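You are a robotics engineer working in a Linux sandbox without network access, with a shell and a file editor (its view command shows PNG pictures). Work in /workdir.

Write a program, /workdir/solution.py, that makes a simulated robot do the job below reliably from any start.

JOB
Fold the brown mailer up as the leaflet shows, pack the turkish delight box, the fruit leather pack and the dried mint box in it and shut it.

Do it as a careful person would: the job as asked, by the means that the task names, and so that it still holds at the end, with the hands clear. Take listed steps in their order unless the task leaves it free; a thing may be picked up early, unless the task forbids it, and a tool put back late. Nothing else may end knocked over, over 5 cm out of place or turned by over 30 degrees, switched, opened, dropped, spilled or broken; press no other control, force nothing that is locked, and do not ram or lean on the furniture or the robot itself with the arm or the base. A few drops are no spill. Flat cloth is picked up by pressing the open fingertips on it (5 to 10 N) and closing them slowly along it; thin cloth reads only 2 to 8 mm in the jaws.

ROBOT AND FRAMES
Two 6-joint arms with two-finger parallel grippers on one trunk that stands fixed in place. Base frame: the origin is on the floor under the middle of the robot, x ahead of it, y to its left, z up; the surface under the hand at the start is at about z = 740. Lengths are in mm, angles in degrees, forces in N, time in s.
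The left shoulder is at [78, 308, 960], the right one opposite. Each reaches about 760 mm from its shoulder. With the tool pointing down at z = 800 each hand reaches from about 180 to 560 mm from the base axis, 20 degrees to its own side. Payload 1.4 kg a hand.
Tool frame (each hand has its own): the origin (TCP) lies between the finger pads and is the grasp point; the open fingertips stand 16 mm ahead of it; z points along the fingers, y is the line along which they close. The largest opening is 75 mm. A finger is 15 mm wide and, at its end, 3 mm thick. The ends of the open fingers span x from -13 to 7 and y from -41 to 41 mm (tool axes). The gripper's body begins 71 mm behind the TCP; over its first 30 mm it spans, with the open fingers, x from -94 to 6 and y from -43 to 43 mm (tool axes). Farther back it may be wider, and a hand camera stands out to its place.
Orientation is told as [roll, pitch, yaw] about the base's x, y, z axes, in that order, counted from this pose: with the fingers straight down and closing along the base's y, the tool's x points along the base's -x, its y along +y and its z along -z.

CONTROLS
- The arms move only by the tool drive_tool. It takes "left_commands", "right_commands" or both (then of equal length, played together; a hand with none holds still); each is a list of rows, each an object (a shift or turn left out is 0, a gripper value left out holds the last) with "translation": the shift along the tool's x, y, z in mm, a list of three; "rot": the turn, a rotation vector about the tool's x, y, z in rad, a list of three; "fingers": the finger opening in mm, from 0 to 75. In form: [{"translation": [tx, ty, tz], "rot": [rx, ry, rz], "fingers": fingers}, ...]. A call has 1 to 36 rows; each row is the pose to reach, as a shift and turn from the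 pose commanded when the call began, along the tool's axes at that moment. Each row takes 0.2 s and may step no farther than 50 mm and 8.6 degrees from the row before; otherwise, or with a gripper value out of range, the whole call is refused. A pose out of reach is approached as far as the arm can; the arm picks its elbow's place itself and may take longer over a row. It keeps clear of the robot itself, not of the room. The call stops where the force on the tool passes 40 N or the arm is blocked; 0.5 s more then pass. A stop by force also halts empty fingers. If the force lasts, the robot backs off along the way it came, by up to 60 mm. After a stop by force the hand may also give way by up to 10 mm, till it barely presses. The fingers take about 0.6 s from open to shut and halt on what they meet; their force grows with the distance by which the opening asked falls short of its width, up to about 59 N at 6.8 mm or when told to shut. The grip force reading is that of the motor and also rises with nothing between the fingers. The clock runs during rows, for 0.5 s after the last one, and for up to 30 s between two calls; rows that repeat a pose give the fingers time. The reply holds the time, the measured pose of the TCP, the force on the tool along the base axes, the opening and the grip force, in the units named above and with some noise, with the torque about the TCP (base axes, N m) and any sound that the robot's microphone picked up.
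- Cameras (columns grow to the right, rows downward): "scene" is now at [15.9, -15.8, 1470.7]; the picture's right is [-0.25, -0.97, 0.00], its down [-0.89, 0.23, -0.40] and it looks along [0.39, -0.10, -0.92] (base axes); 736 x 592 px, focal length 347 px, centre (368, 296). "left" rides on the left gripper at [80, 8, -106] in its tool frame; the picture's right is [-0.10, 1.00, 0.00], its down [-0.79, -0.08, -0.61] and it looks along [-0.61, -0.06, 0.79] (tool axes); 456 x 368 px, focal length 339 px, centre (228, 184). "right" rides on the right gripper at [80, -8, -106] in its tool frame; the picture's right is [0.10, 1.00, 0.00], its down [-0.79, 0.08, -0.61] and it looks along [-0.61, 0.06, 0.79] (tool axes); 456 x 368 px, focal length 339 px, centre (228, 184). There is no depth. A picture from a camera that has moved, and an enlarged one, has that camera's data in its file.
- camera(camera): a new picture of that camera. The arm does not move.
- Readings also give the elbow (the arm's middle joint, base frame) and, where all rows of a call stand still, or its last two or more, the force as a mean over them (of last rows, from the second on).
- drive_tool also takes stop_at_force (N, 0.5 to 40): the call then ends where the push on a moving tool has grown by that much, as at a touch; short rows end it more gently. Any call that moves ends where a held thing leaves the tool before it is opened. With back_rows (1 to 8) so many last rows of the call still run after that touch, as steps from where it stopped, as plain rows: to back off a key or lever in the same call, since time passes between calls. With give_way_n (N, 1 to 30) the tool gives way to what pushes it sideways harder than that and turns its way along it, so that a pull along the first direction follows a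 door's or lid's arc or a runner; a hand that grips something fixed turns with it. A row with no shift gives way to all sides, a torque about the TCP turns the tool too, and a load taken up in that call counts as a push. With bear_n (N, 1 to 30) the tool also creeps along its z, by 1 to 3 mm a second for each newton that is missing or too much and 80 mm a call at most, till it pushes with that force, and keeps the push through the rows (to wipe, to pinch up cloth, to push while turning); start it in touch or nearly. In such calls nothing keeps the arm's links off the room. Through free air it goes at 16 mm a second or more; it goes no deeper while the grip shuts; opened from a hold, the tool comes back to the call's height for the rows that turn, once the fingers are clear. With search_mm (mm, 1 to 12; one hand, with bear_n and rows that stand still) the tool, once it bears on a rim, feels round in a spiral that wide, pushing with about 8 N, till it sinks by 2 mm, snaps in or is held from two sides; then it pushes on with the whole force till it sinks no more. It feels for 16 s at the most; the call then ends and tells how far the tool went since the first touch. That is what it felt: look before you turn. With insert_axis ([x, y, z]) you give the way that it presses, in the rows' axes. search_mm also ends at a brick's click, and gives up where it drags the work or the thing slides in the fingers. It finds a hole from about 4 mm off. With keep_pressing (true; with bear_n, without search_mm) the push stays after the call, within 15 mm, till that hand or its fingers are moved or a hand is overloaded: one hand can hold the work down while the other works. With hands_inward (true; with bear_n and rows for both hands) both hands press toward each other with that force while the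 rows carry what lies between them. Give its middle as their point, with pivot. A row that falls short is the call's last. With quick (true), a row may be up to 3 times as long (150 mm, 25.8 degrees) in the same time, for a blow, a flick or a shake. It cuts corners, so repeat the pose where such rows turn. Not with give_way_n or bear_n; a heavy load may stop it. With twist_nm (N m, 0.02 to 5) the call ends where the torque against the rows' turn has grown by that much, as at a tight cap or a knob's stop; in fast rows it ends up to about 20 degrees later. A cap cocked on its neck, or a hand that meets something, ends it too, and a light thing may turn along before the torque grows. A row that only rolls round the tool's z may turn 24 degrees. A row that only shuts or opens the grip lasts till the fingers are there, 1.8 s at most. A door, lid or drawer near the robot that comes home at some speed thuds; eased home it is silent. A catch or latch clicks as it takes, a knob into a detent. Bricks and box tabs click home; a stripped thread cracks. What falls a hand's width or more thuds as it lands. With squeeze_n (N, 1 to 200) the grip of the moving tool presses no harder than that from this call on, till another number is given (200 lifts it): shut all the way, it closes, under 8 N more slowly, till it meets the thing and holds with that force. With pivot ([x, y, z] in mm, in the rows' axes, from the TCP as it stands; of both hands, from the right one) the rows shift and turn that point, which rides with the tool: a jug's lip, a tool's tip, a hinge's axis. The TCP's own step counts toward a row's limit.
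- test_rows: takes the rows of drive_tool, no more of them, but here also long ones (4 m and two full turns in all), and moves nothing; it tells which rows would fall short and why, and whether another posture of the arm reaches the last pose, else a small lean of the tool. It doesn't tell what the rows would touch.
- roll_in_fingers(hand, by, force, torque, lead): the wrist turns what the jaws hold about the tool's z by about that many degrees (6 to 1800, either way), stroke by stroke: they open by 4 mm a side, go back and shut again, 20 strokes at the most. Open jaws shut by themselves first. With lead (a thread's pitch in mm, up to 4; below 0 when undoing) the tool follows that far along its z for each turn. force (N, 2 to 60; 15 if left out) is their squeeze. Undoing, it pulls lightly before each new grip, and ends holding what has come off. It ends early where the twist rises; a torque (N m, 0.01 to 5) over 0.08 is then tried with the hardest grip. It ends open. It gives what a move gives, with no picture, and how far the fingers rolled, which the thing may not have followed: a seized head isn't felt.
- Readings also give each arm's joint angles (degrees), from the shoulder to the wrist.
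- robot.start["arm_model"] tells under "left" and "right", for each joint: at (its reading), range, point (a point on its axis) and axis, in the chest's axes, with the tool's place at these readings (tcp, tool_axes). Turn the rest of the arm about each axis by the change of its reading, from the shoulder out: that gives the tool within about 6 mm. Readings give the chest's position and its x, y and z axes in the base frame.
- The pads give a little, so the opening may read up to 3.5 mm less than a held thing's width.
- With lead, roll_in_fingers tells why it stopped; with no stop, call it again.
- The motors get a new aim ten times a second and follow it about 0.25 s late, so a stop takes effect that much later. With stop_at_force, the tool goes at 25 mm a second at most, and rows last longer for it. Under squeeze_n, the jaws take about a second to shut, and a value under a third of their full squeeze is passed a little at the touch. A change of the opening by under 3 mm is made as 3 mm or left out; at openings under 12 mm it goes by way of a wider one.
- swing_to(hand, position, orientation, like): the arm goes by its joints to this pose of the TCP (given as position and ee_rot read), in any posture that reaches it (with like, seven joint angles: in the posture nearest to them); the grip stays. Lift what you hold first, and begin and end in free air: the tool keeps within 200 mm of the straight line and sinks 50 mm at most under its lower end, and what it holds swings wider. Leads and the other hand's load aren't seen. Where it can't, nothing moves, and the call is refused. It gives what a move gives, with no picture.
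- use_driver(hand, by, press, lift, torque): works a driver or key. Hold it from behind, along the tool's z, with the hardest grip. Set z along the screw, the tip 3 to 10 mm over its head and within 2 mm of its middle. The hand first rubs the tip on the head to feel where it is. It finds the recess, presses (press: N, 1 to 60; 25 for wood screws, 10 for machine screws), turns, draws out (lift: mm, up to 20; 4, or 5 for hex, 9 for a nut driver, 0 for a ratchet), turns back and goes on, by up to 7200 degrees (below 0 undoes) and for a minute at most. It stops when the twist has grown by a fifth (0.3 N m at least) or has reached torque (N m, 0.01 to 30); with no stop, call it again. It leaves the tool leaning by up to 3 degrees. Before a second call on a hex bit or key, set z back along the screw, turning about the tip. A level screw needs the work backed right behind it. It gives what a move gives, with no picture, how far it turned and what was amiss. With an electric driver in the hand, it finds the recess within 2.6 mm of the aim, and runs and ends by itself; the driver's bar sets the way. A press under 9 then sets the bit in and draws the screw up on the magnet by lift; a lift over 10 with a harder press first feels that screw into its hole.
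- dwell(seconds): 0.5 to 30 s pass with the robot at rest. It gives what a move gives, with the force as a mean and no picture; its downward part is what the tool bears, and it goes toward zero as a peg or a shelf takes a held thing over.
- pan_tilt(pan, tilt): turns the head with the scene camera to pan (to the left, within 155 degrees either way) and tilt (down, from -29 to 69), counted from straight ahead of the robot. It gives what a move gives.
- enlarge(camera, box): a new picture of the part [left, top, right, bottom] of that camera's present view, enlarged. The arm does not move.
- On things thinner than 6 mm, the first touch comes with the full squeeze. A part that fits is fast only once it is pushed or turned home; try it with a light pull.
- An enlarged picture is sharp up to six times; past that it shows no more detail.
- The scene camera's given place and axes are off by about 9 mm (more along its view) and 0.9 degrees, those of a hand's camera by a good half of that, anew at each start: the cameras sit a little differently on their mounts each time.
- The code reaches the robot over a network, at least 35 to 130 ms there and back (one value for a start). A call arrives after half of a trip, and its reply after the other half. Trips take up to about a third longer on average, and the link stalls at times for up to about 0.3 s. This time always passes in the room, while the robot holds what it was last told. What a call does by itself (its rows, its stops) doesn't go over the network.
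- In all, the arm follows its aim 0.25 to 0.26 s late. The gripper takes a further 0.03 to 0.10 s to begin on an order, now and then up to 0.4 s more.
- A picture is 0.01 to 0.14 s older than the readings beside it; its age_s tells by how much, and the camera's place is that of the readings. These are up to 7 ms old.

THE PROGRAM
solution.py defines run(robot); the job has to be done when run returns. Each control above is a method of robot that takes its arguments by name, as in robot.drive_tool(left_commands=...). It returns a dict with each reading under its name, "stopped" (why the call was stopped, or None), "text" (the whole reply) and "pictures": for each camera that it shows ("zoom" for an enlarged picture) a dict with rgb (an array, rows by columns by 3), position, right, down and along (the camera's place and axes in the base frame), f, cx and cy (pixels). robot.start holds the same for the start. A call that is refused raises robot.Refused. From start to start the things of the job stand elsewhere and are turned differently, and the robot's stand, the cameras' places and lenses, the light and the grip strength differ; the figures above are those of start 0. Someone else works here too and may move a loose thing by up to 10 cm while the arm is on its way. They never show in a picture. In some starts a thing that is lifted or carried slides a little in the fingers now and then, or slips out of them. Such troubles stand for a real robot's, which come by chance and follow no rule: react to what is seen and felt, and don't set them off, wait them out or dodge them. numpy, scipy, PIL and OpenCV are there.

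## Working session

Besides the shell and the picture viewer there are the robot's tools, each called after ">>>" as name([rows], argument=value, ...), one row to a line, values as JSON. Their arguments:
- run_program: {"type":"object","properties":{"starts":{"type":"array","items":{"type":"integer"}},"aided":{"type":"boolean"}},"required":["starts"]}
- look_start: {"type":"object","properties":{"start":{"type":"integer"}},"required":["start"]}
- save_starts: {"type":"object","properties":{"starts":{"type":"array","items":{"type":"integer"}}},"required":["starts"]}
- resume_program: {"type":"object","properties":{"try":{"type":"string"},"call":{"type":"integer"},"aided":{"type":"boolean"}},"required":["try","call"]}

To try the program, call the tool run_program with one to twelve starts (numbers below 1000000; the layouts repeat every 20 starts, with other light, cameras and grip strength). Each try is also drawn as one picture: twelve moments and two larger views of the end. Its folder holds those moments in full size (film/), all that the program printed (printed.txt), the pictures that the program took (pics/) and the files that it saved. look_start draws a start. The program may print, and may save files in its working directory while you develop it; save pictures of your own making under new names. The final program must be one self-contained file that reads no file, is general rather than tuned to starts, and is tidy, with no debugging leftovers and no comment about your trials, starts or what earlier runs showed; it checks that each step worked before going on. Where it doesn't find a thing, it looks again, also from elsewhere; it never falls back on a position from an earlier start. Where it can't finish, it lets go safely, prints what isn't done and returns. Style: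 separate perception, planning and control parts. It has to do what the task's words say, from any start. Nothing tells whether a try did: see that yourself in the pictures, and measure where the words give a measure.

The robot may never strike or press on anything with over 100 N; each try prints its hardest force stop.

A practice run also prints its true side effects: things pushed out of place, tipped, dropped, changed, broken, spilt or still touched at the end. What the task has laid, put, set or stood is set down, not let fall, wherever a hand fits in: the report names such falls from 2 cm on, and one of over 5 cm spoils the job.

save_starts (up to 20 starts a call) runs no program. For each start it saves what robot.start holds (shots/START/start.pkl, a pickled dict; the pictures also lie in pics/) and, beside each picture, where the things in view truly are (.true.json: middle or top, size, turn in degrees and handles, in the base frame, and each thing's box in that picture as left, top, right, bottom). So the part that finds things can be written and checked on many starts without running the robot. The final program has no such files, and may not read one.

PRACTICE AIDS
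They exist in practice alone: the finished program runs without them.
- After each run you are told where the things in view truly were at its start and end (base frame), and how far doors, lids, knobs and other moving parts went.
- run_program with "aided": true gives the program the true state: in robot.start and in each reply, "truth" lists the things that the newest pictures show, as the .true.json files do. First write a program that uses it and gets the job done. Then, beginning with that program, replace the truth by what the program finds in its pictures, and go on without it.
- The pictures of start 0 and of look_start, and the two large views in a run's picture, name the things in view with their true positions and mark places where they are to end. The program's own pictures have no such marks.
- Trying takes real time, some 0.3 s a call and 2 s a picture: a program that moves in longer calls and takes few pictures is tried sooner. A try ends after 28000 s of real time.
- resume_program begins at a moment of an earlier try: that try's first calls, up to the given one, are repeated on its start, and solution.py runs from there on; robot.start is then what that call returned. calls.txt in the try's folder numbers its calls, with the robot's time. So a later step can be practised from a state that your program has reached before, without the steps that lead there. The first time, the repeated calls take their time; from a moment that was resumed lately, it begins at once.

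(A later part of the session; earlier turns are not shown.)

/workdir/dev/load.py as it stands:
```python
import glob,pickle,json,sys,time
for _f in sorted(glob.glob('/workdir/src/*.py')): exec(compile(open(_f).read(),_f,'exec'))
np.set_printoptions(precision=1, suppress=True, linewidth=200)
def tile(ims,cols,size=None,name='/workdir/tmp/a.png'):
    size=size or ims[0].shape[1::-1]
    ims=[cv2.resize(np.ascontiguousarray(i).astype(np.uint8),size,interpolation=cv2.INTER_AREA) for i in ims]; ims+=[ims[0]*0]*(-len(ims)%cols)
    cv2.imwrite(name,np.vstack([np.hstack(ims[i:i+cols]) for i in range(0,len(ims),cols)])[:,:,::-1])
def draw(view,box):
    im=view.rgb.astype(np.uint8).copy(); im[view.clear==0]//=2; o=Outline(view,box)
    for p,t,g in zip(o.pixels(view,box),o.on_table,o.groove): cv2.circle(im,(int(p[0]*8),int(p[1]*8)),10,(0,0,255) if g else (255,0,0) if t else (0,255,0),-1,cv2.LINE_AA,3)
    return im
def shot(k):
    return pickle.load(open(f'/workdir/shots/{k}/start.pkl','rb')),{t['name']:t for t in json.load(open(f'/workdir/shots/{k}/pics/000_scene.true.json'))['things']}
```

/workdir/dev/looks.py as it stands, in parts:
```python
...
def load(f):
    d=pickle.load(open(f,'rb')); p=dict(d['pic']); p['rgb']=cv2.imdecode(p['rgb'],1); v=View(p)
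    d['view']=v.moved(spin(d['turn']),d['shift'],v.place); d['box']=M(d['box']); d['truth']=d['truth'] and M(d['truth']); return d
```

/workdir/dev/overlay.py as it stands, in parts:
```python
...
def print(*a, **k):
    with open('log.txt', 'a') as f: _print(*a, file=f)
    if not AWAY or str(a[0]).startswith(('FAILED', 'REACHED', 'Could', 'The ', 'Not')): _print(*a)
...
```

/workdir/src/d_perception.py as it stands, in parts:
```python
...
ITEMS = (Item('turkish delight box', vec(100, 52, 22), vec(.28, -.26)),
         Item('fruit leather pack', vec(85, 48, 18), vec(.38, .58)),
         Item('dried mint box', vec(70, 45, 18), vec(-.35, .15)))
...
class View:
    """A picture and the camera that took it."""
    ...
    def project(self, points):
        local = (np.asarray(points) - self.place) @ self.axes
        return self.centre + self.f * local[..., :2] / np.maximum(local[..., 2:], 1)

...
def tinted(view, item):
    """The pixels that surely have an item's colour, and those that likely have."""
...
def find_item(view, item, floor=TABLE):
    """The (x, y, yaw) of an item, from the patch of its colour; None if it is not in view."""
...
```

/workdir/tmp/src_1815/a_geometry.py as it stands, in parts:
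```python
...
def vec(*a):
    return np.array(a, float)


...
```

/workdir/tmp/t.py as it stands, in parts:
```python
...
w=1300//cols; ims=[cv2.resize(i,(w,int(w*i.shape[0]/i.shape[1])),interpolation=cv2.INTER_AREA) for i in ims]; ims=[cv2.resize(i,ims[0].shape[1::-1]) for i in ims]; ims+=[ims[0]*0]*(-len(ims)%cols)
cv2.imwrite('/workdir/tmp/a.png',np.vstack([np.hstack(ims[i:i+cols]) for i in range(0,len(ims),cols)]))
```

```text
truly, at the start (base frame, mm): brown mailer middle [336.0, -293.0, 741.0], turned -75.0 degrees; turkish delight box middle [534.0, 57.0, 751.0], turned 174.0 degrees; brown mailer inside top [340.0, -292.0, 743.0], turned -75.0 degrees; fruit leather pack middle [450.0, -56.0, 749.0], turned -95.0 degrees; dried mint box middle [333.0, 87.0, 749.0], turned -4.0 degrees; brown mailer front wall middle [251.0, -316.0, 741.0], turned to 0.0 degrees (shut 90.0, open 0.0); brown mailer left front ear middle [222.0, -204.0, 741.0], turned to -0.0 degrees (shut 90.0, open 0.0); brown mailer left outer wall middle [304.0, -171.0, 741.0], turned to -0.0 degrees (shut 90.0, open 0.0); brown mailer right front ear middle [281.0, -427.0, 741.0], turned to -0.0 degrees (shut 90.0, open 0.0); brown mailer left wall top middle [295.0, -137.0, 741.0], turned to 0.0 degrees (shut 90.0, open 0.0); brown mailer back wall middle [423.0, -270.0, 741.0], turned to -0.0 degrees (shut 90.0, open 0.0); brown mailer right outer wall middle [369.0, -415.0, 741.0], turned to -0.0 degrees (shut 90.0, open 0.0); brown mailer left back ear middle [392.0, -159.0, 741.0], turned to 0.0 degrees (shut 90.0, open 0.0); brown mailer left inner wall middle [286.0, -103.0, 741.0], turned to 0.0 degrees (shut 90.0, open 0.0); brown mailer right wall top middle [378.0, -449.0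, 741.0], turned to 0.0 degrees (shut 90.0, open 0.0); brown mailer right back ear middle [451.0, -382.0, 741.0], turned to 0.0 degrees (shut 90.0, open 0.0)
truly, at the end (base frame, mm): brown mailer middle [379.0, 1.0, 741.0], turned -92.0 degrees; dried mint box middle [391.0, 5.0, 792.0], turned 88.0 degrees; brown mailer right wall top middle [376.0, -89.0, 807.0], turned to 79.8 degrees (shut 90.0, open 0.0); brown mailer left wall top middle [382.0, 91.0, 807.0], turned to 78.9 degrees (shut 90.0, open 0.0); brown mailer right outer wall middle [376.0, -92.0, 774.0], turned to 89.7 degrees (shut 90.0, open 0.0); brown mailer right inner wall middle [376.0, -85.0, 776.0], turned to 99.4 degrees (shut 90.0, open 0.0); brown mailer right lid wing middle [378.0, -77.0, 780.0], turned to 99.7 degrees (shut 90.0, open 0.0)
truly, parts that move: brown mailer front wall turns from 90 (shut) to 0 (open) degrees: 0 at the start, 0 to 148 on the way, 89.3 at the end; brown mailer left front ear turns from 90 (shut) to 0 (open) degrees: -0 at the start, -27.5 to 139.2 on the way, 89.5 at the end; brown mailer left outer wall turns from 90 (shut) to 0 (open) degrees: -0 at the start, -6.2 to 90.5 on the way, 89.7 at the end; brown mailer right front ear turns from 90 (shut) to 0 (open) degrees: -0 at the start, -27.5 to 137.8 on the way, 89.5 at the end; brown mailer left wall top turns from 90 (shut) to 0 (open) degrees: 0 at the start, -0.1 to 80.2 on the way, 78.9 at the end; brown mailer back wall turns from 90 (shut) to 0 (open) degrees: -0 at the start, -11.3 to 91.2 on the way, 91.2 at the end; brown mailer right outer wall turns from 90 (shut) to 0 (open) degrees: -0 at the start, -0 to 90.5 on the way, 89.7 at the end; brown mailer left back ear turns from 90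 (shut) to 0 (open) degrees: 0 at the start, 0 to 125.4 on the way, 89.5 at the end
The mailer is folded, packed and shut.

start 238: the program ran to its end; ended at 1506 s after 541 calls; force stops 0; side effects: none; picture: runs/141_start238/film.png
truly, at the start (base frame, mm): brown mailer middle [293.0, -236.0, 741.0], turned -103.0 degrees; turkish delight box middle [424.0, 222.0, 751.0], turned 138.0 degrees; brown mailer inside top [297.0, -237.0, 743.0], turned -103.0 degrees; fruit leather pack middle [486.0, 44.0, 749.0], turned -116.0 degrees; dried mint box middle [384.0, 103.0, 749.0], turned 38.0 degrees; brown mailer left outer wall middle [322.0, -113.0, 741.0], turned to -0.0 degrees (shut 90.0, open 0.0); brown mailer left wall top middle [330.0, -78.0, 741.0], turned to 0.0 degrees (shut 90.0, open 0.0); brown mailer left front ear middle [234.0, -104.0, 741.0], turned to -0.0 degrees (shut 90.0, open 0.0); brown mailer left back ear middle [405.0, -144.0, 741.0], turned to 0.0 degrees (shut 90.0, open 0.0); brown mailer front wall middle [207.0, -215.0, 741.0], turned to 0.0 degrees (shut 90.0, open 0.0); brown mailer left inner wall middle [339.0, -44.0, 741.0], turned to 0.0 degrees (shut 90.0, open 0.0); brown mailer back wall middle [380.0, -256.0, 741.0], turned to -0.0 degrees (shut 90.0, open 0.0); brown mailer left lid wing middle [489.0, -173.0, 741.0], turned to 0.0 degrees (shut 90.0, open 0.0); brown mailer lid middle [465.0, -276.0, 741.0], turned to -0.0 degrees (shut 90.0, open 0.0); brown mailer right outer wall middle [264.0, -358.0, 741.0], turned to -0.0 degrees (shut 90.0, open 0.0); brown mailer right front ear middle [181.0, -327.0, 741.0], turned to -0.0 degrees (shut 90.0, open 0.0)
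truly, at the end (base frame, mm): dried mint box middle [398.0, -22.0, 792.0], turned 88.0 degrees; brown mailer right wall top middle [384.0, -103.0, 807.0], turned to 78.9 degrees (shut 90.0, open 0.0); brown mailer right outer wall middle [384.0, -106.0, 774.0], turned to 89.7 degrees (shut 90.0, open 0.0); brown mailer right inner wall middle [384.0, -99.0, 776.0], turned to 100.3 degrees (shut 90.0, open 0.0); brown mailer right lid wing middle [385.0, -91.0, 780.0], turned to 99.4 degrees (shut 90.0, open 0.0); brown mailer left wall top middle [388.0, 78.0, 807.0], turned to 82.4 degrees (shut 90.0, open 0.0)
truly, parts that move: brown mailer left outer wall turns from 90 (shut) to 0 (open) degrees: -0 at the start, -3.6 to 90.5 on the way, 89.6 at the end; brown mailer left wall top turns from 90 (shut) to 0 (open) degrees: 0 at the start, -10.5 to 83.5 on the way, 82.4 at the end; brown mailer left front ear turns from 90 (shut) to 0 (open) degrees: -0 at the start, -21.4 to 137.7 on the way, 89.5 at the end; brown mailer left back ear turns from 90 (shut) to 0 (open) degrees: 0 at the start, 0 to 135.4 on the way, 89.5 at the end; brown mailer front wall turns from 90 (shut) to 0 (open) degrees: 0 at the start, 0 to 145.9 on the way, 89.3 at the end; brown mailer left inner wall turns from 90 (shut) to 0 (open) degrees: 0 at the start, 0 to 123.7 on the way, 96.9 at the end; brown mailer back wall turns from 90 (shut) to 0 (open) degrees: -0 at the start, -11.5 to 91.2 on the way, 91 at the end; brown mailer left lid wing turns from 90 (shut) to 0 (open) degrees: 0 at the start, -1.5 to 172 on the way, 99.3 at the end
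The mailer is folded, packed and shut.

start 230: the program ran to its end; ended at 140 s after 116 calls; force stops 0; side effects: none; picture: runs/141_start230/film.png
truly, at the start (base frame, mm): brown mailer middle [295.0, -115.0, 741.0], turned -144.0 degrees; turkish delight box middle [684.0, 36.0, 751.0], turned -93.0 degrees; brown mailer inside top [297.0, -118.0, 743.0], turned -144.0 degrees; fruit leather pack middle [555.0, 239.0, 749.0], turned -101.0 degrees; dried mint box middle [571.0, -32.0, 749.0], turned 142.0 degrees; brown mailer left front ear middle [335.0, 24.0, 741.0], turned to -0.0 degrees (shut 90.0, open 0.0); brown mailer back wall middle [348.0, -186.0, 741.0], turned to -0.0 degrees (shut 90.0, open 0.0); brown mailer front wall middle [242.0, -43.0, 741.0], turned to 0.0 degrees (shut 90.0, open 0.0); brown mailer left wall top middle [425.0, -18.0, 741.0], turned to 0.0 degrees (shut 90.0, open 0.0); brown mailer left outer wall middle [396.0, -40.0, 741.0], turned to -0.0 degrees (shut 90.0, open 0.0); brown mailer left back ear middle [439.0, -117.0, 741.0], turned to 0.0 degrees (shut 90.0, open 0.0); brown mailer left inner wall middle [453.0, 3.0, 741.0], turned to 0.0 degrees (shut 90.0, open 0.0); brown mailer right outer wall middle [194.0, -189.0, 741.0], turned to -0.0 degrees (shut 90.0, open 0.0); brown mailer right back ear middle [254.0, -253.0, 741.0], turned to 0.0 degrees (shut 90.0, open 0.0); brown mailer lid middle [400.0, -256.0, 741.0], turned to -0.0 degrees (shut 90.0, open 0.0); brown mailer left lid wing middle [485.0, -194.0, 741.0], turned to 0.0 degrees (shut 90.0, open 0.0)
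truly, at the end (base frame, mm): brown mailer middle [295.0, -115.0, 741.0], turned -144.0 degrees; turkish delight box middle [684.0, 36.0, 751.0], turned -93.0 degrees; brown mailer inside top [297.0, -118.0, 743.0], turned -144.0 degrees; fruit leather pack middle [555.0, 239.0, 749.0], turned -101.0 degrees; dried mint box middle [608.0, 300.0, 758.0], turned -149.0 degrees; brown mailer right lid wing middle [315.0, -320.0, 741.0], turned to 0.0 degrees (shut 90.0, open 0.0); brown mailer right back ear middle [254.0, -253.0, 741.0], turned to 0.0 degrees (shut 90.0, open 0.0); mailer leaflet middle [552.0, -472.0, 873.0], turned -143.0 degrees; brown mailer lid middle [400.0, -256.0, 741.0], turned to -0.0 degrees (shut 90.0, open 0.0); brown mailer tuck flap middle [449.0, -324.0, 741.0], turned to -0.0 degrees (shut 90.0, open 0.0); brown mailer back wall middle [348.0, -186.0, 741.0], turned to -0.0 degrees (shut 90.0, open 0.0); brown mailer right outer wall middle [194.0, -189.0, 741.0], turned to -0.0 degrees (shut 90.0, open 0.0); brown mailer right wall top middle [165.0, -211.0, 741.0], turned to 0.0 degrees (shut 90.0, open 0.0); brown mailer right inner wall middle [136.0, -232.0, 741.0], turned to 0.0 degrees (shut 90.0, open 0.0); brown mailer left lid wing middle [485.0, -194.0, 741.0], turned to 0.0 degrees (shut 90.0, open 0.0)
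truly, parts that move: brown mailer left front ear turns from 90 (shut) to 0 (open) degrees: -0 at the start, -0 to -0 on the way, -0 at the end; brown mailer back wall turns from 90 (shut) to 0 (open) degrees: -0 at the start, -0 to -0 on the way, -0 at the end; brown mailer front wall turns from 90 (shut) to 0 (open) degrees: 0 at the start, 0 to 0 on the way, 0 at the end; brown mailer left wall top turns from 90 (shut) to 0 (open) degrees: 0 at the start, 0 to 0 on the way, 0 at the end; brown mailer left outer wall turns from 90 (shut) to 0 (open) degrees: -0 at the start, -0 to -0 on the way, -0 at the end; brown mailer left back ear turns from 90 (shut) to 0 (open) degrees: 0 at the start, 0 to 0 on the way, 0 at the end; brown mailer left inner wall turns from 90 (shut) to 0 (open) degrees: 0 at the start, 0 to 0 on the way, 0 at the end; brown mailer right outer wall turns from 90 (shut) to 0 (open) degrees: -0 at the start, -0 to -0 on the way, -0 at the end
Could not put the things aside: the dried mint box is not in view.
Could not put the things aside: the dried mint box is not in view.
Could not put the things aside: the dried mint box is not in view.
Could not put the things aside: the dried mint box is not in view.
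Could not put the things aside: the dried mint box is not in view.
Not done: put the things aside; slide the blank within reach; match the hands to the camera; fold the front wall; fold the left front ear; fold the left back ear; fold the right front ear; fold the right back ear; crease the right side; raise the back wall and lock the right side; crease the left side; lock the left side; pack the turkish delight box; pack the fruit leather pack; pack the dried mint box; fold the left wing; fold the right wing; fold the tuck flap; shut the lid.

start 237: the program ran to its end; ended at 1419 s after 517 calls; force stops 0; side effects: none; picture: runs/141_start237/film.png
truly, at the start (base frame, mm): brown mailer middle [463.0, -186.0, 741.0], turned -88.0 degrees; turkish delight box middle [621.0, 185.0, 751.0], turned 163.0 degrees; brown mailer inside top [467.0, -186.0, 743.0], turned -88.0 degrees; fruit leather pack middle [557.0, 38.0, 749.0], turned -66.0 degrees; dried mint box middle [380.0, 206.0, 749.0], turned 178.0 degrees; brown mailer front wall middle [375.0, -190.0, 741.0], turned to 0.0 degrees (shut 90.0, open 0.0); brown mailer left front ear middle [371.0, -75.0, 741.0], turned to -0.0 degrees (shut 90.0, open 0.0); brown mailer right front ear middle [380.0, -305.0, 741.0], turned to -0.0 degrees (shut 90.0, open 0.0); brown mailer left outer wall middle [458.0, -60.0, 741.0], turned to -0.0 degrees (shut 90.0, open 0.0); brown mailer left inner wall middle [455.0, 11.0, 741.0], turned to 0.0 degrees (shut 90.0, open 0.0); brown mailer left wall top middle [457.0, -25.0, 741.0], turned to 0.0 degrees (shut 90.0, open 0.0); brown mailer right outer wall middle [468.0, -312.0, 741.0], turned to -0.0 degrees (shut 90.0, open 0.0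); brown mailer back wall middle [552.0, -183.0, 741.0], turned to -0.0 degrees (shut 90.0, open 0.0); brown mailer left back ear middle [546.0, -68.0, 741.0], turned to 0.0 degrees (shut 90.0, open 0.0); brown mailer right wall top middle [470.0, -348.0, 741.0], turned to 0.0 degrees (shut 90.0, open 0.0); brown mailer right back ear middle [555.0, -298.0, 741.0], turned to 0.0 degrees (shut 90.0, open 0.0)
truly, at the end (base frame, mm): dried mint box middle [400.0, -20.0, 792.0], turned -92.0 degrees; brown mailer right wall top middle [385.0, -106.0, 807.0], turned to 83.0 degrees (shut 90.0, open 0.0); brown mailer right outer wall middle [385.0, -109.0, 774.0], turned to 89.6 degrees (shut 90.0, open 0.0); brown mailer right inner wall middle [385.0, -102.0, 775.0], turned to 96.3 degrees (shut 90.0, open 0.0); brown mailer right lid wing middle [387.0, -94.0, 780.0], turned to 99.3 degrees (shut 90.0, open 0.0); brown mailer left wall top middle [392.0, 75.0, 807.0], turned to 79.4 degrees (shut 90.0, open 0.0)
truly, parts that move: brown mailer front wall turns from 90 (shut) to 0 (open) degrees: 0 at the start, 0 to 146.4 on the way, 89.3 at the end; brown mailer left front ear turns from 90 (shut) to 0 (open) degrees: -0 at the start, -22.8 to 137.2 on the way, 89.5 at the end; brown mailer right front ear turns from 90 (shut) to 0 (open) degrees: -0 at the start, -22.8 to 137.8 on the way, 89.5 at the end; brown mailer left outer wall turns from 90 (shut) to 0 (open) degrees: -0 at the start, -4.4 to 90.5 on the way, 89.7 at the end; brown mailer left inner wall turns from 90 (shut) to 0 (open) degrees: 0 at the start, 0 to 123.8 on the way, 99.9 at the end; brown mailer left wall top turns from 90 (shut) to 0 (open) degrees: 0 at the start, 0 to 80.4 on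 the way, 79.4 at the end; brown mailer right outer wall turns from 90 (shut) to 0 (open) degrees: -0 at the start, -0 to 90.5 on the way, 89.6 at the end; brown mailer back wall turns from 90 (shut) to 0 (open) degrees: -0 at the start, -13.8 to 91.2 on the way, 91.1 at the end
The mailer is folded, packed and shut.

start 223: the program ran to its end; ended at 1455 s after 503 calls; force stops 0; side effects: none; picture: runs/141_start223/film.png
truly, at the start (base frame, mm): brown mailer middle [266.0, -143.0, 741.0], turned -72.0 degrees; turkish delight box middle [329.0, 318.0, 751.0], turned -157.0 degrees; brown mailer inside top [270.0, -142.0, 743.0], turned -72.0 degrees; fruit leather pack middle [278.0, 196.0, 749.0], turned 72.0 degrees; dried mint box middle [401.0, 159.0, 749.0], turned 147.0 degrees; brown mailer back wall middle [351.0, -116.0, 741.0], turned to -0.0 degrees (shut 90.0, open 0.0); brown mailer left back ear middle [314.0, -7.0, 741.0], turned to 0.0 degrees (shut 90.0, open 0.0); brown mailer lid middle [434.0, -89.0, 741.0], turned to -0.0 degrees (shut 90.0, open 0.0); brown mailer left outer wall middle [228.0, -23.0, 741.0], turned to -0.0 degrees (shut 90.0, open 0.0); brown mailer right back ear middle [385.0, -226.0, 741.0], turned to 0.0 degrees (shut 90.0, open 0.0); brown mailer front wall middle [182.0, -171.0, 741.0], turned to 0.0 degrees (shut 90.0, open 0.0); brown mailer left lid wing middle [402.0, 12.0, 741.0], turned to 0.0 degrees (shut 90.0, open 0.0); brown mailer right outer wall middle [305.0, -263.0, 741.0], turned to -0.0 degrees (shut 90.0, open 0.0); brown mailer left wall top middle [217.0, 11.0, 741.0], turned to 0.0 degrees (shut 90.0, open 0.0); brown mailer right lid wing middle [467.0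, -190.0, 741.0], turned to 0.0 degrees (shut 90.0, open 0.0); brown mailer right wall top middle [316.0, -297.0, 741.0], turned to 0.0 degrees (shut 90.0, open 0.0)
truly, at the end (base frame, mm): dried mint box middle [380.0, 3.0, 792.0], turned 88.0 degrees; brown mailer left wall top middle [373.0, 87.0, 807.0], turned to 79.6 degrees (shut 90.0, open 0.0); brown mailer right wall top middle [369.0, -93.0, 807.0], turned to 79.6 degrees (shut 90.0, open 0.0); brown mailer left outer wall middle [373.0, 90.0, 774.0], turned to 89.7 degrees (shut 90.0, open 0.0); brown mailer left inner wall middle [373.0, 83.0, 776.0], turned to 99.6 degrees (shut 90.0, open 0.0); brown mailer left lid wing middle [374.0, 75.0, 781.0], turned to 99.6 degrees (shut 90.0, open 0.0); brown mailer right outer wall middle [369.0, -97.0, 774.0], turned to 89.7 degrees (shut 90.0, open 0.0); brown mailer right inner wall middle [369.0, -90.0, 776.0], turned to 99.7 degrees (shut 90.0, open 0.0); brown mailer right lid wing middle [371.0, -81.0, 780.0], turned to 99.7 degrees (shut 90.0, open 0.0)
truly, parts that move: brown mailer back wall turns from 90 (shut) to 0 (open) degrees: -0 at the start, -12.3 to 91.2 on the way, 91 at the end; brown mailer left back ear turns from 90 (shut) to 0 (open) degrees: 0 at the start, 0 to 124.3 on the way, 89.5 at the end; brown mailer lid turns from 90 (shut) to 0 (open) degrees: -0 at the start, -22.8 to 91.3 on the way, 91.3 at the end; brown mailer left outer wall turns from 90 (shut) to 0 (open) degrees: -0 at the start, -5.3 to 90.5 on the way, 89.7 at the end; brown mailer right back ear turns from 90 (shut) to 0 (open) degrees: 0 at the start, 0 to 125.9 on the way, 89.5 at the end; brown mailer front wall turns from 90 (shut) to 0 (open)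 degrees: 0 at the start, 0 to 148 on the way, 89.3 at the end; brown mailer left lid wing turns from 90 (shut) to 0 (open) degrees: 0 at the start, 0 to 172 on the way, 99.6 at the end; brown mailer right outer wall turns from 90 (shut) to 0 (open) degrees: -0 at the start, -0.4 to 90.5 on the way, 89.7 at the end
The mailer is folded, packed and shut.

start 239: the program ran to its end; ended at 1467 s after 510 calls; force stops 0; side effects: none; picture: runs/141_start239/film.png
truly, at the start (base frame, mm): brown mailer middle [280.0, -77.0, 741.0], turned -86.0 degrees; turkish delight box middle [512.0, 194.0, 751.0], turned 132.0 degrees; brown mailer inside top [284.0, -76.0, 743.0], turned -86.0 degrees; fruit leather pack middle [415.0, 312.0, 749.0], turned -57.0 degrees; dried mint box middle [253.0, 246.0, 749.0], turned 36.0 degrees; brown mailer back wall middle [369.0, -71.0, 741.0], turned to -0.0 degrees (shut 90.0, open 0.0); brown mailer right back ear middle [375.0, -185.0, 741.0], turned to 0.0 degrees (shut 90.0, open 0.0); brown mailer left back ear middle [360.0, 44.0, 741.0], turned to 0.0 degrees (shut 90.0, open 0.0); brown mailer right outer wall middle [288.0, -202.0, 741.0], turned to -0.0 degrees (shut 90.0, open 0.0); brown mailer lid middle [456.0, -65.0, 741.0], turned to -0.0 degrees (shut 90.0, open 0.0); brown mailer front wall middle [191.0, -82.0, 741.0], turned to 0.0 degrees (shut 90.0, open 0.0); brown mailer left outer wall middle [272.0, 49.0, 741.0], turned to -0.0 degrees (shut 90.0, open 0.0); brown mailer right wall top middle [290.0, -238.0, 741.0], turned to 0.0 degrees (shut 90.0, open 0.0); brown mailer right lid wing middle [463.0, -171.0, 741.0], turned to 0.0 degrees (shut 90.0, open 0.0); brown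 mailer left wall top middle [269.0, 85.0, 741.0], turned to 0.0 degrees (shut 90.0, open 0.0); brown mailer left lid wing middle [449.0, 41.0, 741.0], turned to 0.0 degrees (shut 90.0, open 0.0)
truly, at the end (base frame, mm): dried mint box middle [388.0, 6.0, 792.0], turned 86.0 degrees; brown mailer left wall top middle [383.0, 94.0, 807.0], turned to 79.4 degrees (shut 90.0, open 0.0); brown mailer right wall top middle [376.0, -86.0, 807.0], turned to 78.7 degrees (shut 90.0, open 0.0); brown mailer left outer wall middle [383.0, 97.0, 774.0], turned to 89.7 degrees (shut 90.0, open 0.0); brown mailer left inner wall middle [383.0, 90.0, 776.0], turned to 99.8 degrees (shut 90.0, open 0.0); brown mailer left lid wing middle [384.0, 82.0, 781.0], turned to 99.7 degrees (shut 90.0, open 0.0); brown mailer right outer wall middle [376.0, -89.0, 774.0], turned to 89.7 degrees (shut 90.0, open 0.0)
truly, parts that move: brown mailer back wall turns from 90 (shut) to 0 (open) degrees: -0 at the start, -3.9 to 91.2 on the way, 91.2 at the end; brown mailer right back ear turns from 90 (shut) to 0 (open) degrees: 0 at the start, 0 to 123 on the way, 89.5 at the end; brown mailer left back ear turns from 90 (shut) to 0 (open) degrees: 0 at the start, 0 to 123.4 on the way, 89.5 at the end; brown mailer right outer wall turns from 90 (shut) to 0 (open) degrees: -0 at the start, -0.1 to 90.4 on the way, 89.7 at the end; brown mailer lid turns from 90 (shut) to 0 (open) degrees: -0 at the start, -23.3 to 91.5 on the way, 91.5 at the end; brown mailer front wall turns from 90 (shut) to 0 (open) degrees: 0 at the start, 0 to 143.7 on the way, 89.3 at the end; brown mailer left outer wall turns from 90 (shut) to 0 (open) degrees: -0 at the start, -8.6 to 90.5 on the way, 89.7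 at the end; brown mailer right wall top turns from 90 (shut) to 0 (open) degrees: 0 at the start, 0 to 80.3 on the way, 78.7 at the end
Could not raise the back wall and lock the right side: the right outer wall stands at 50 degrees.
The mailer is folded, packed and shut.
```

```bash
cd /workdir && cp solution.py tmp/solution_141.py && cp -r src tmp/src_141 && python3 - <<'EOF'
import cv2, numpy as np, glob
ims=[]
for s in [221,225,226,228,229,233,235,238,237,223,239]:
    p=sorted(glob.glob(f'runs/141_start{s}/pics/*_zoom.png'))[-1]
    im=cv2.imread(p); h,w=im.shape[:2]; im=cv2.resize(im[int(h*.25):int(h*.85),int(w*.22):int(w*.78)],(360,310)); cv2.putText(im,str(s),(5,22),0,.7,(0,255,255),2); ims.append(im)
ims.append(ims[0]*0)
cv2.imwrite('tmp/a.png',np.vstack([np.hstack(ims[i:i+4]) for i in (0,4,8)]))
EOF
sed -n '1,45p' runs/141_start230/calls.txt | tr '\n' ';'; ls runs/141_start230/pics | grep png | head -40 | tr '\n' ' '
```

```text
1 3.0 s drive_tool;2 4.2 s pan_tilt;3 4.3 s camera;4 6.6 s enlarge;5 7.4 s enlarge;6 8.9 s pan_tilt;7 9.1 s camera;8 10.4 s pan_tilt;9 10.6 s camera;10 11.9 s pan_tilt;11 12.0 s camera;12 13.3 s pan_tilt;13 13.5 s camera;14 14.8 s pan_tilt;15 14.9 s camera;16 16.2 s pan_tilt;17 16.4 s camera;18 30.3 s drive_tool;19 34.7 s drive_tool;20 39.6 s drive_tool;21 40.7 s pan_tilt;22 40.9 s camera;23 46.1 s drive_tool;24 46.3 s camera;25 48.9 s drive_tool;26 53.3 s drive_tool;27 54.5 s drive_tool;28 57.8 s drive_tool;29 58.6 s swing_to;30 59.9 s drive_tool;31 61.0 s drive_tool;32 62.8 s drive_tool;33 64.5 s drive_tool;34 65.7 s drive_tool;35 66.8 s drive_tool;36 71.1 s drive_tool;37 72.3 s pan_tilt;38 72.4 s camera;39 73.7 s pan_tilt;40 73.9 s camera;41 75.2 s pan_tilt;42 75.3 s camera;43 77.0 s pan_tilt;44 77.1 s camera;45 79.2 s pan_tilt;000_left.png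 000_right.png 000_scene.png 003_scene.png 004_zoom.png 005_zoom.png 007_scene.png 009_scene.png 011_scene.png 013_scene.png 015_scene.png 017_scene.png 024_scene.png 027_left.png 045_scene.png 047_scene.png 049_scene.png 051_scene.png 053_scene.png 055_scene.png 057_scene.png 061_scene.png 063_scene.png 065_scene.png 067_scene.png 069_scene.png 071_scene.png 073_scene.png 077_scene.png 079_scene.png 081_scene.png 083_scene.png 085_scene.png 087_scene.png 089_scene.png 093_scene.png 095_scene.png 097_scene.png 099_scene.png 101_scene.png 
```

View /workdir/tmp/a.png

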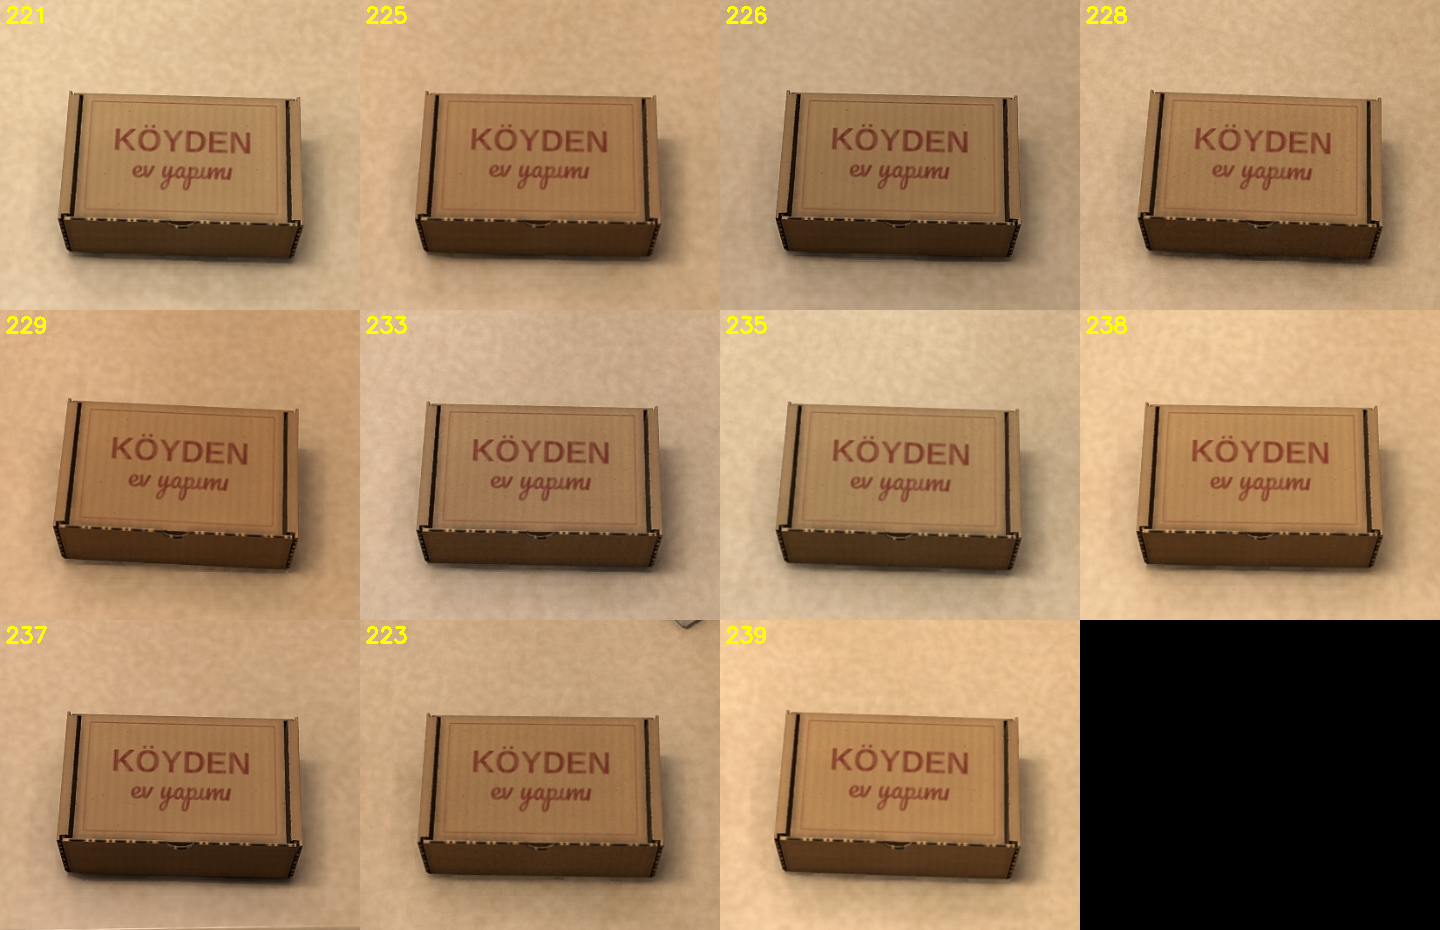

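View /workdir/runs/141_start230/film.png

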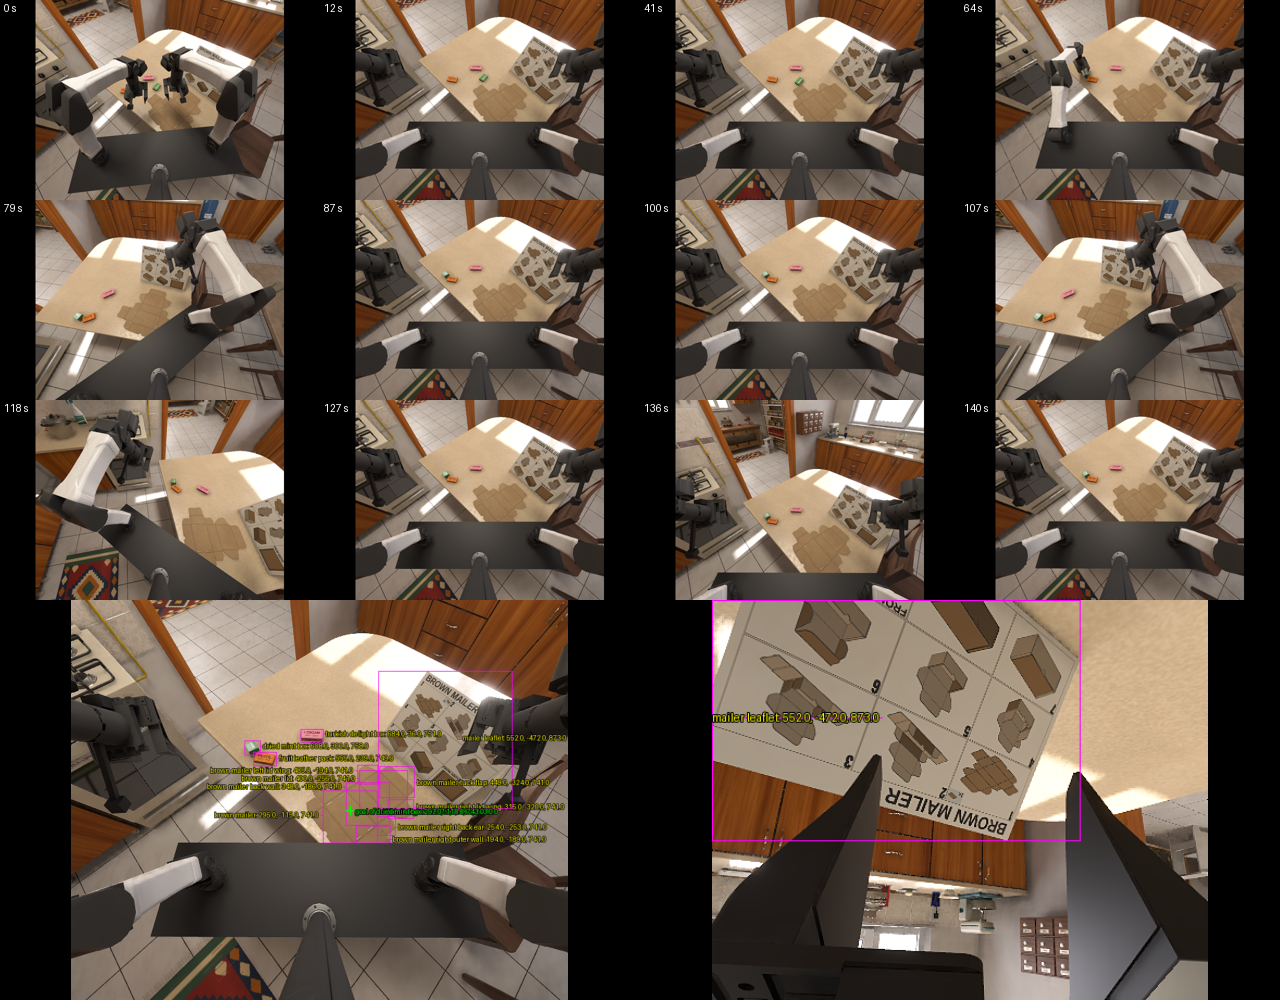

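```bash
cd /workdir && sed -n '/^class View/,/^def seen_inside/p' src/d_perception.py; python3 - <<'EOF'
import cv2, numpy as np, glob
D='runs/141_start230/pics/'
ims=[]
for n,(x,y) in [('024_scene',(310,240)),('045_scene',(270,220)),('051_scene',(368,296)),('053_scene',(190,330)),('055_scene',(290,340))]:
    im=cv2.imread(D+n+'.png')
    if n=='051_scene': x,y=440,260
    im=cv2.resize(im[y-60:y+60,x-75:x+75],(480,384),interpolation=cv2.INTER_CUBIC); cv2.putText(im,n,(5,22),0,.7,(0,255,255),2); ims.append(im)
ims.append(cv2.resize(cv2.imread(D+'027_left.png'),(480,384)))
cv2.imwrite('tmp/a.png',np.vstack([np.hstack(ims[:3]),np.hstack(ims[3:])]))
EOF
```

```text
class View:
    """A picture and the camera that took it."""

    def __init__(self, picture):
        self.rgb = np.asarray(picture['rgb'], np.float32)
        self.place = np.array(picture['position'], float)
        self.axes = Rotation.from_matrix(np.column_stack([picture[k] for k in ('right', 'down', 'along')])).as_matrix()
        self.f, self.centre = picture['f'], vec(picture['cx'], picture['cy']) - .5
        self.light = np.log(self.rgb.mean(2) + 12)
        smooth = np.log(cv2.GaussianBlur(self.rgb, (0, 0), 1.5) + 3)
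        warmth, greenness = smooth[..., 0] - smooth[..., 2], smooth[..., 1] - (smooth[..., 0] + smooth[..., 2]) / 2
        tan = (warmth > .25) & (np.abs(greenness - .05) < .08) & (self.light > 4.5)
        if not tan.any():
            tan[:] = True
        dark = self.light < np.median(self.light[tan]) - .8
        grey = warmth < np.percentile(warmth[tan], 30) + np.where(dark, .15, -.22)
        colour, table = np.log(cv2.GaussianBlur(self.rgb, (0, 0), .8) + 8), tan & (self.light >= np.median(self.light[tan]))
        tint = -np.diff(colour, axis=2)
        self.tint = tint - np.median(tint[table], 0)
        self.lit = (colour - np.median(colour[table], 0)).max(2) > -.75
        self.robot = cv2.morphologyEx(grey.astype(np.uint8), cv2.MORPH_OPEN, np.ones((5, 5)))
        vivid = cv2.morphologyEx((self.lit & (np.linalg.norm(self.tint, axis=2) > .33)).astype(np.uint8), cv2.MORPH_OPEN, np.ones((3, 3)))
        hidden = self.robot | cv2.dilate(vivid, np.ones((1 + int(self.f / 60),) * 2))
        self.clear = cv2.distanceTransform(np.pad(1 - hidden, 1), cv2.DIST_L2, 3)[1:-1, 1:-1]
        self._blurred = {}

    def blurred(self, blur):
        """The light and its slope, in which the soft borders of shadows count little, and the robot and coloured things not at all."""
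        if blur not in self._blurred:
            light = cv2.GaussianBlur(self.light, (0, 0), blur)
            sharp = light - cv2.GaussianBlur(self.light, (0, 0), 2.5 * blur)
            slope = np.dstack([cv2.Sobel(sharp, cv2.CV_32F, 1, 0), cv2.Sobel(sharp, cv2.CV_32F, 0, 1)]) * (blur / 5)
            slope[self.clear < 2 * blur] = 0
            self._blurred[blur] = light, slope
        return self._blurred[blur]

    def moved(self, rot, shift, pivot=np.zeros(3)):
        """The same picture from a camera that is turned about a pivot and then shifted."""
        view = copy.copy(self)
        view.place, view.axes = rot @ (self.place - pivot) + pivot + shift, rot @ self.axes
        return view

    def project(self, points):
        local = (np.asarray(points) - self.place) @ self.axes
        return self.centre + self.f * local[..., :2] / np.maximum(local[..., 2:], 1)

    def ray(self, pixels):
        flat = (np.asarray(pixels, float) - self.centre) / self.f
        return np.concatenate([flat, np.ones_like(flat[..., :1])], -1) @ self.axes.T

    def at_height(self, pixels, z):
        ray = self.ray(pixels)
        return self.place + ray * ((z - self.place[2]) / np.minimum(ray[..., 2:], -1e-3))

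    def from_above(self, image):
        """An image of this view's size, laid out as a map of the table."""
        return sample(image, self.project(np.dstack([GRID, np.full(GRID.shape[:2], TABLE)])))


def tinted(view, item):
    """The pixels that surely have an item's colour, and those that likely have."""
    strength = view.tint @ item.tint / (item.tint @ item.tint)
    stray = np.abs(view.tint @ (item.tint[::-1] * [1, -1])) / (item.tint @ item.tint)
    sure, likely = (cv2.morphologyEx(((strength > .5) & (stray < limit) & view.lit).astype(np.uint8), cv2.MORPH_CLOSE, np.ones((5, 5)))
                    for limit in (.15 + .2 * strength, .3 + .5 * strength))
    return cv2.morphologyEx(sure, cv2.MORPH_OPEN, np.ones((3, 3))), likely


def seen_inside(view, box, item, side=86):
```

View /workdir/tmp/a.png

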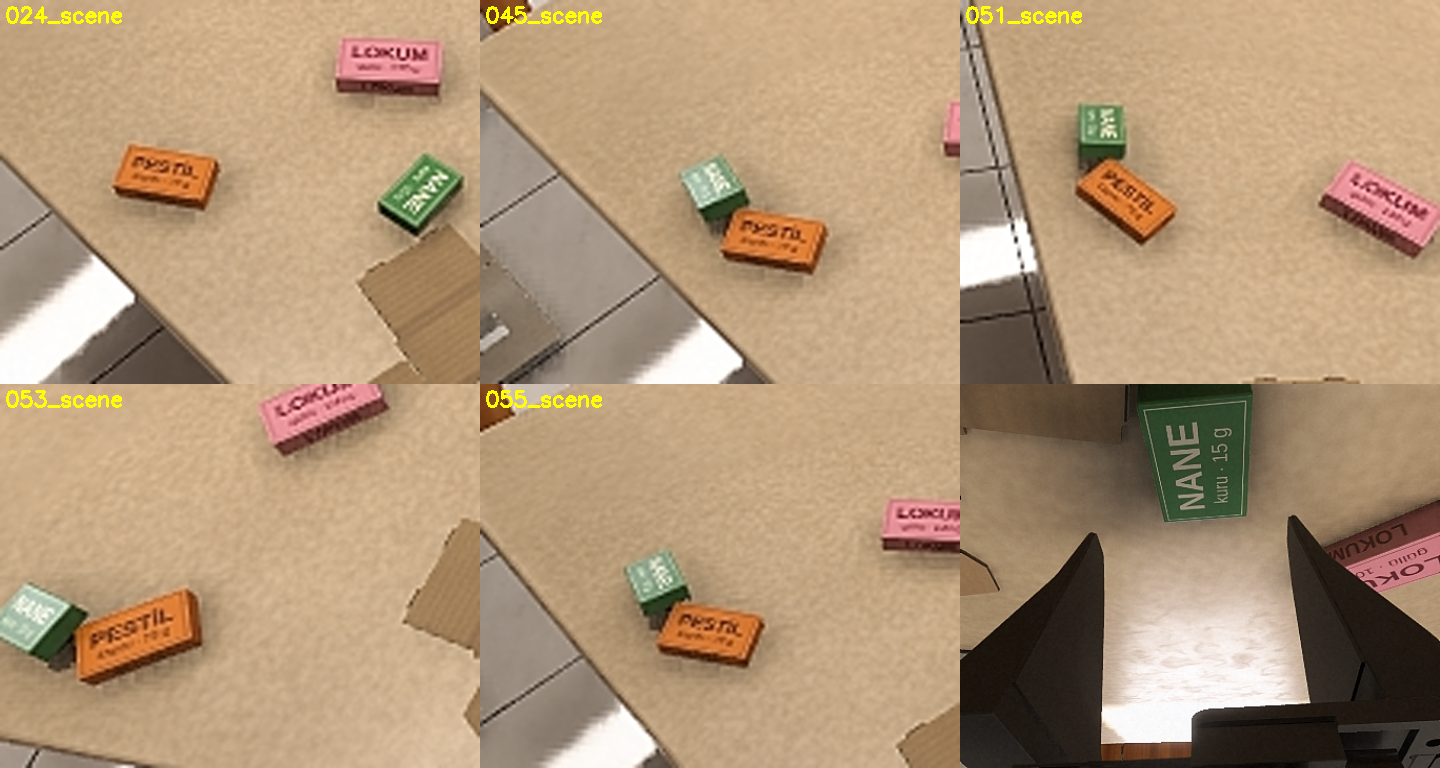

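```bash
cd /workdir && cat > tmp/m1.py <<'EOF'
exec(open('/workdir/dev/load.py').read())
def pic(run,n):
    j=json.load(open(f'runs/{run}/pics/{n}.json')); j['rgb']=cv2.imread(f'runs/{run}/pics/{n}.png')[:,:,::-1]; return j
if __name__=='__main__':
  R='141_start230'; print(list(pic(R,'024_scene').keys()))
  ims=[]
  for n in ('024_scene','045_scene','051_scene','053_scene','055_scene'):
    v=View(pic(R,n)); it=ITEMS[2]; s,l=tinted(v,it); c=v.project(vec(615,305,760) if n!='024_scene' else vec(560,-10,755)).astype(int)
    w=np.s_[c[1]-25:c[1]+25,c[0]-30:c[0]+30]
    T=v.tint[w].reshape(-1,2); g=T[(T@it.tint/(it.tint@it.tint))>.5]
    print(n,find_item(v,it),s[w].sum(),l[w].sum(),np.percentile(g,[10,50,90],axis=0).round(2).tolist(), v.lit[w].mean())
    ims+= [v.rgb[w], np.dstack([s[w]*255,l[w]*255,v.lit[w]*100])]
  tile(ims,4,(300,250)); print([i.tint.tolist() for i in ITEMS])
EOF
python3 tmp/m1.py; grep -n "  places" runs/1[1-4]*_start{110,130,210}/log.txt 2>/dev/null | cut -c1-200
```

```text
['position', 'right', 'down', 'along', 'f', 'cx', 'cy', 'age_s', 'rgb']
024_scene [522.    3.4 146. ] 316 330 [[-0.48, 0.06], [-0.38, 0.2], [-0.22, 0.28]] 0.9803333333333333
045_scene None 15 165 [[-0.45, -0.1], [-0.27, 0.02], [-0.22, 0.35]] 0.9723333333333334
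051_scene None 188 189 [[-0.43, 0.06], [-0.33, 0.13], [-0.21, 0.35]] 0.9783333333333334
053_scene None 0 141 [[-0.46, -0.1], [-0.27, 0.1], [-0.24, 0.36]] 0.9453333333333334
055_scene None 18 172 [[-0.45, -0.06], [-0.28, -0.01], [-0.23, 0.36]] 0.976
[[0.28, -0.26], [0.38, 0.58], [-0.35, 0.15]]
runs/114_start110/log.txt:3:  places [ 425. -120.  -90.] [372. -70. -90.] [376.   0. -90.] [385.   0. -90.] [690.   24.9  90. ] [560.3 227.3  79. ] [581.6 -45.7 146. ]
runs/129_start130/log.txt:3:  places [ 425. -120.  -90.] [372. -70. -90.] [376.   0. -90.] [385.   0. -90.] [689.3  39.   88. ] [556.9 240.7  79. ] [579.2 -30.4 145. ]
runs/140_start210/log.txt:3:  places [ 425. -120.  -90.] [372. -70. -90.] [376.   0. -90.] [385.   0. -90.] [695.4  45.6  86. ] [561.3 246.2  77. ] [587.7 -26.9 144. ]
```

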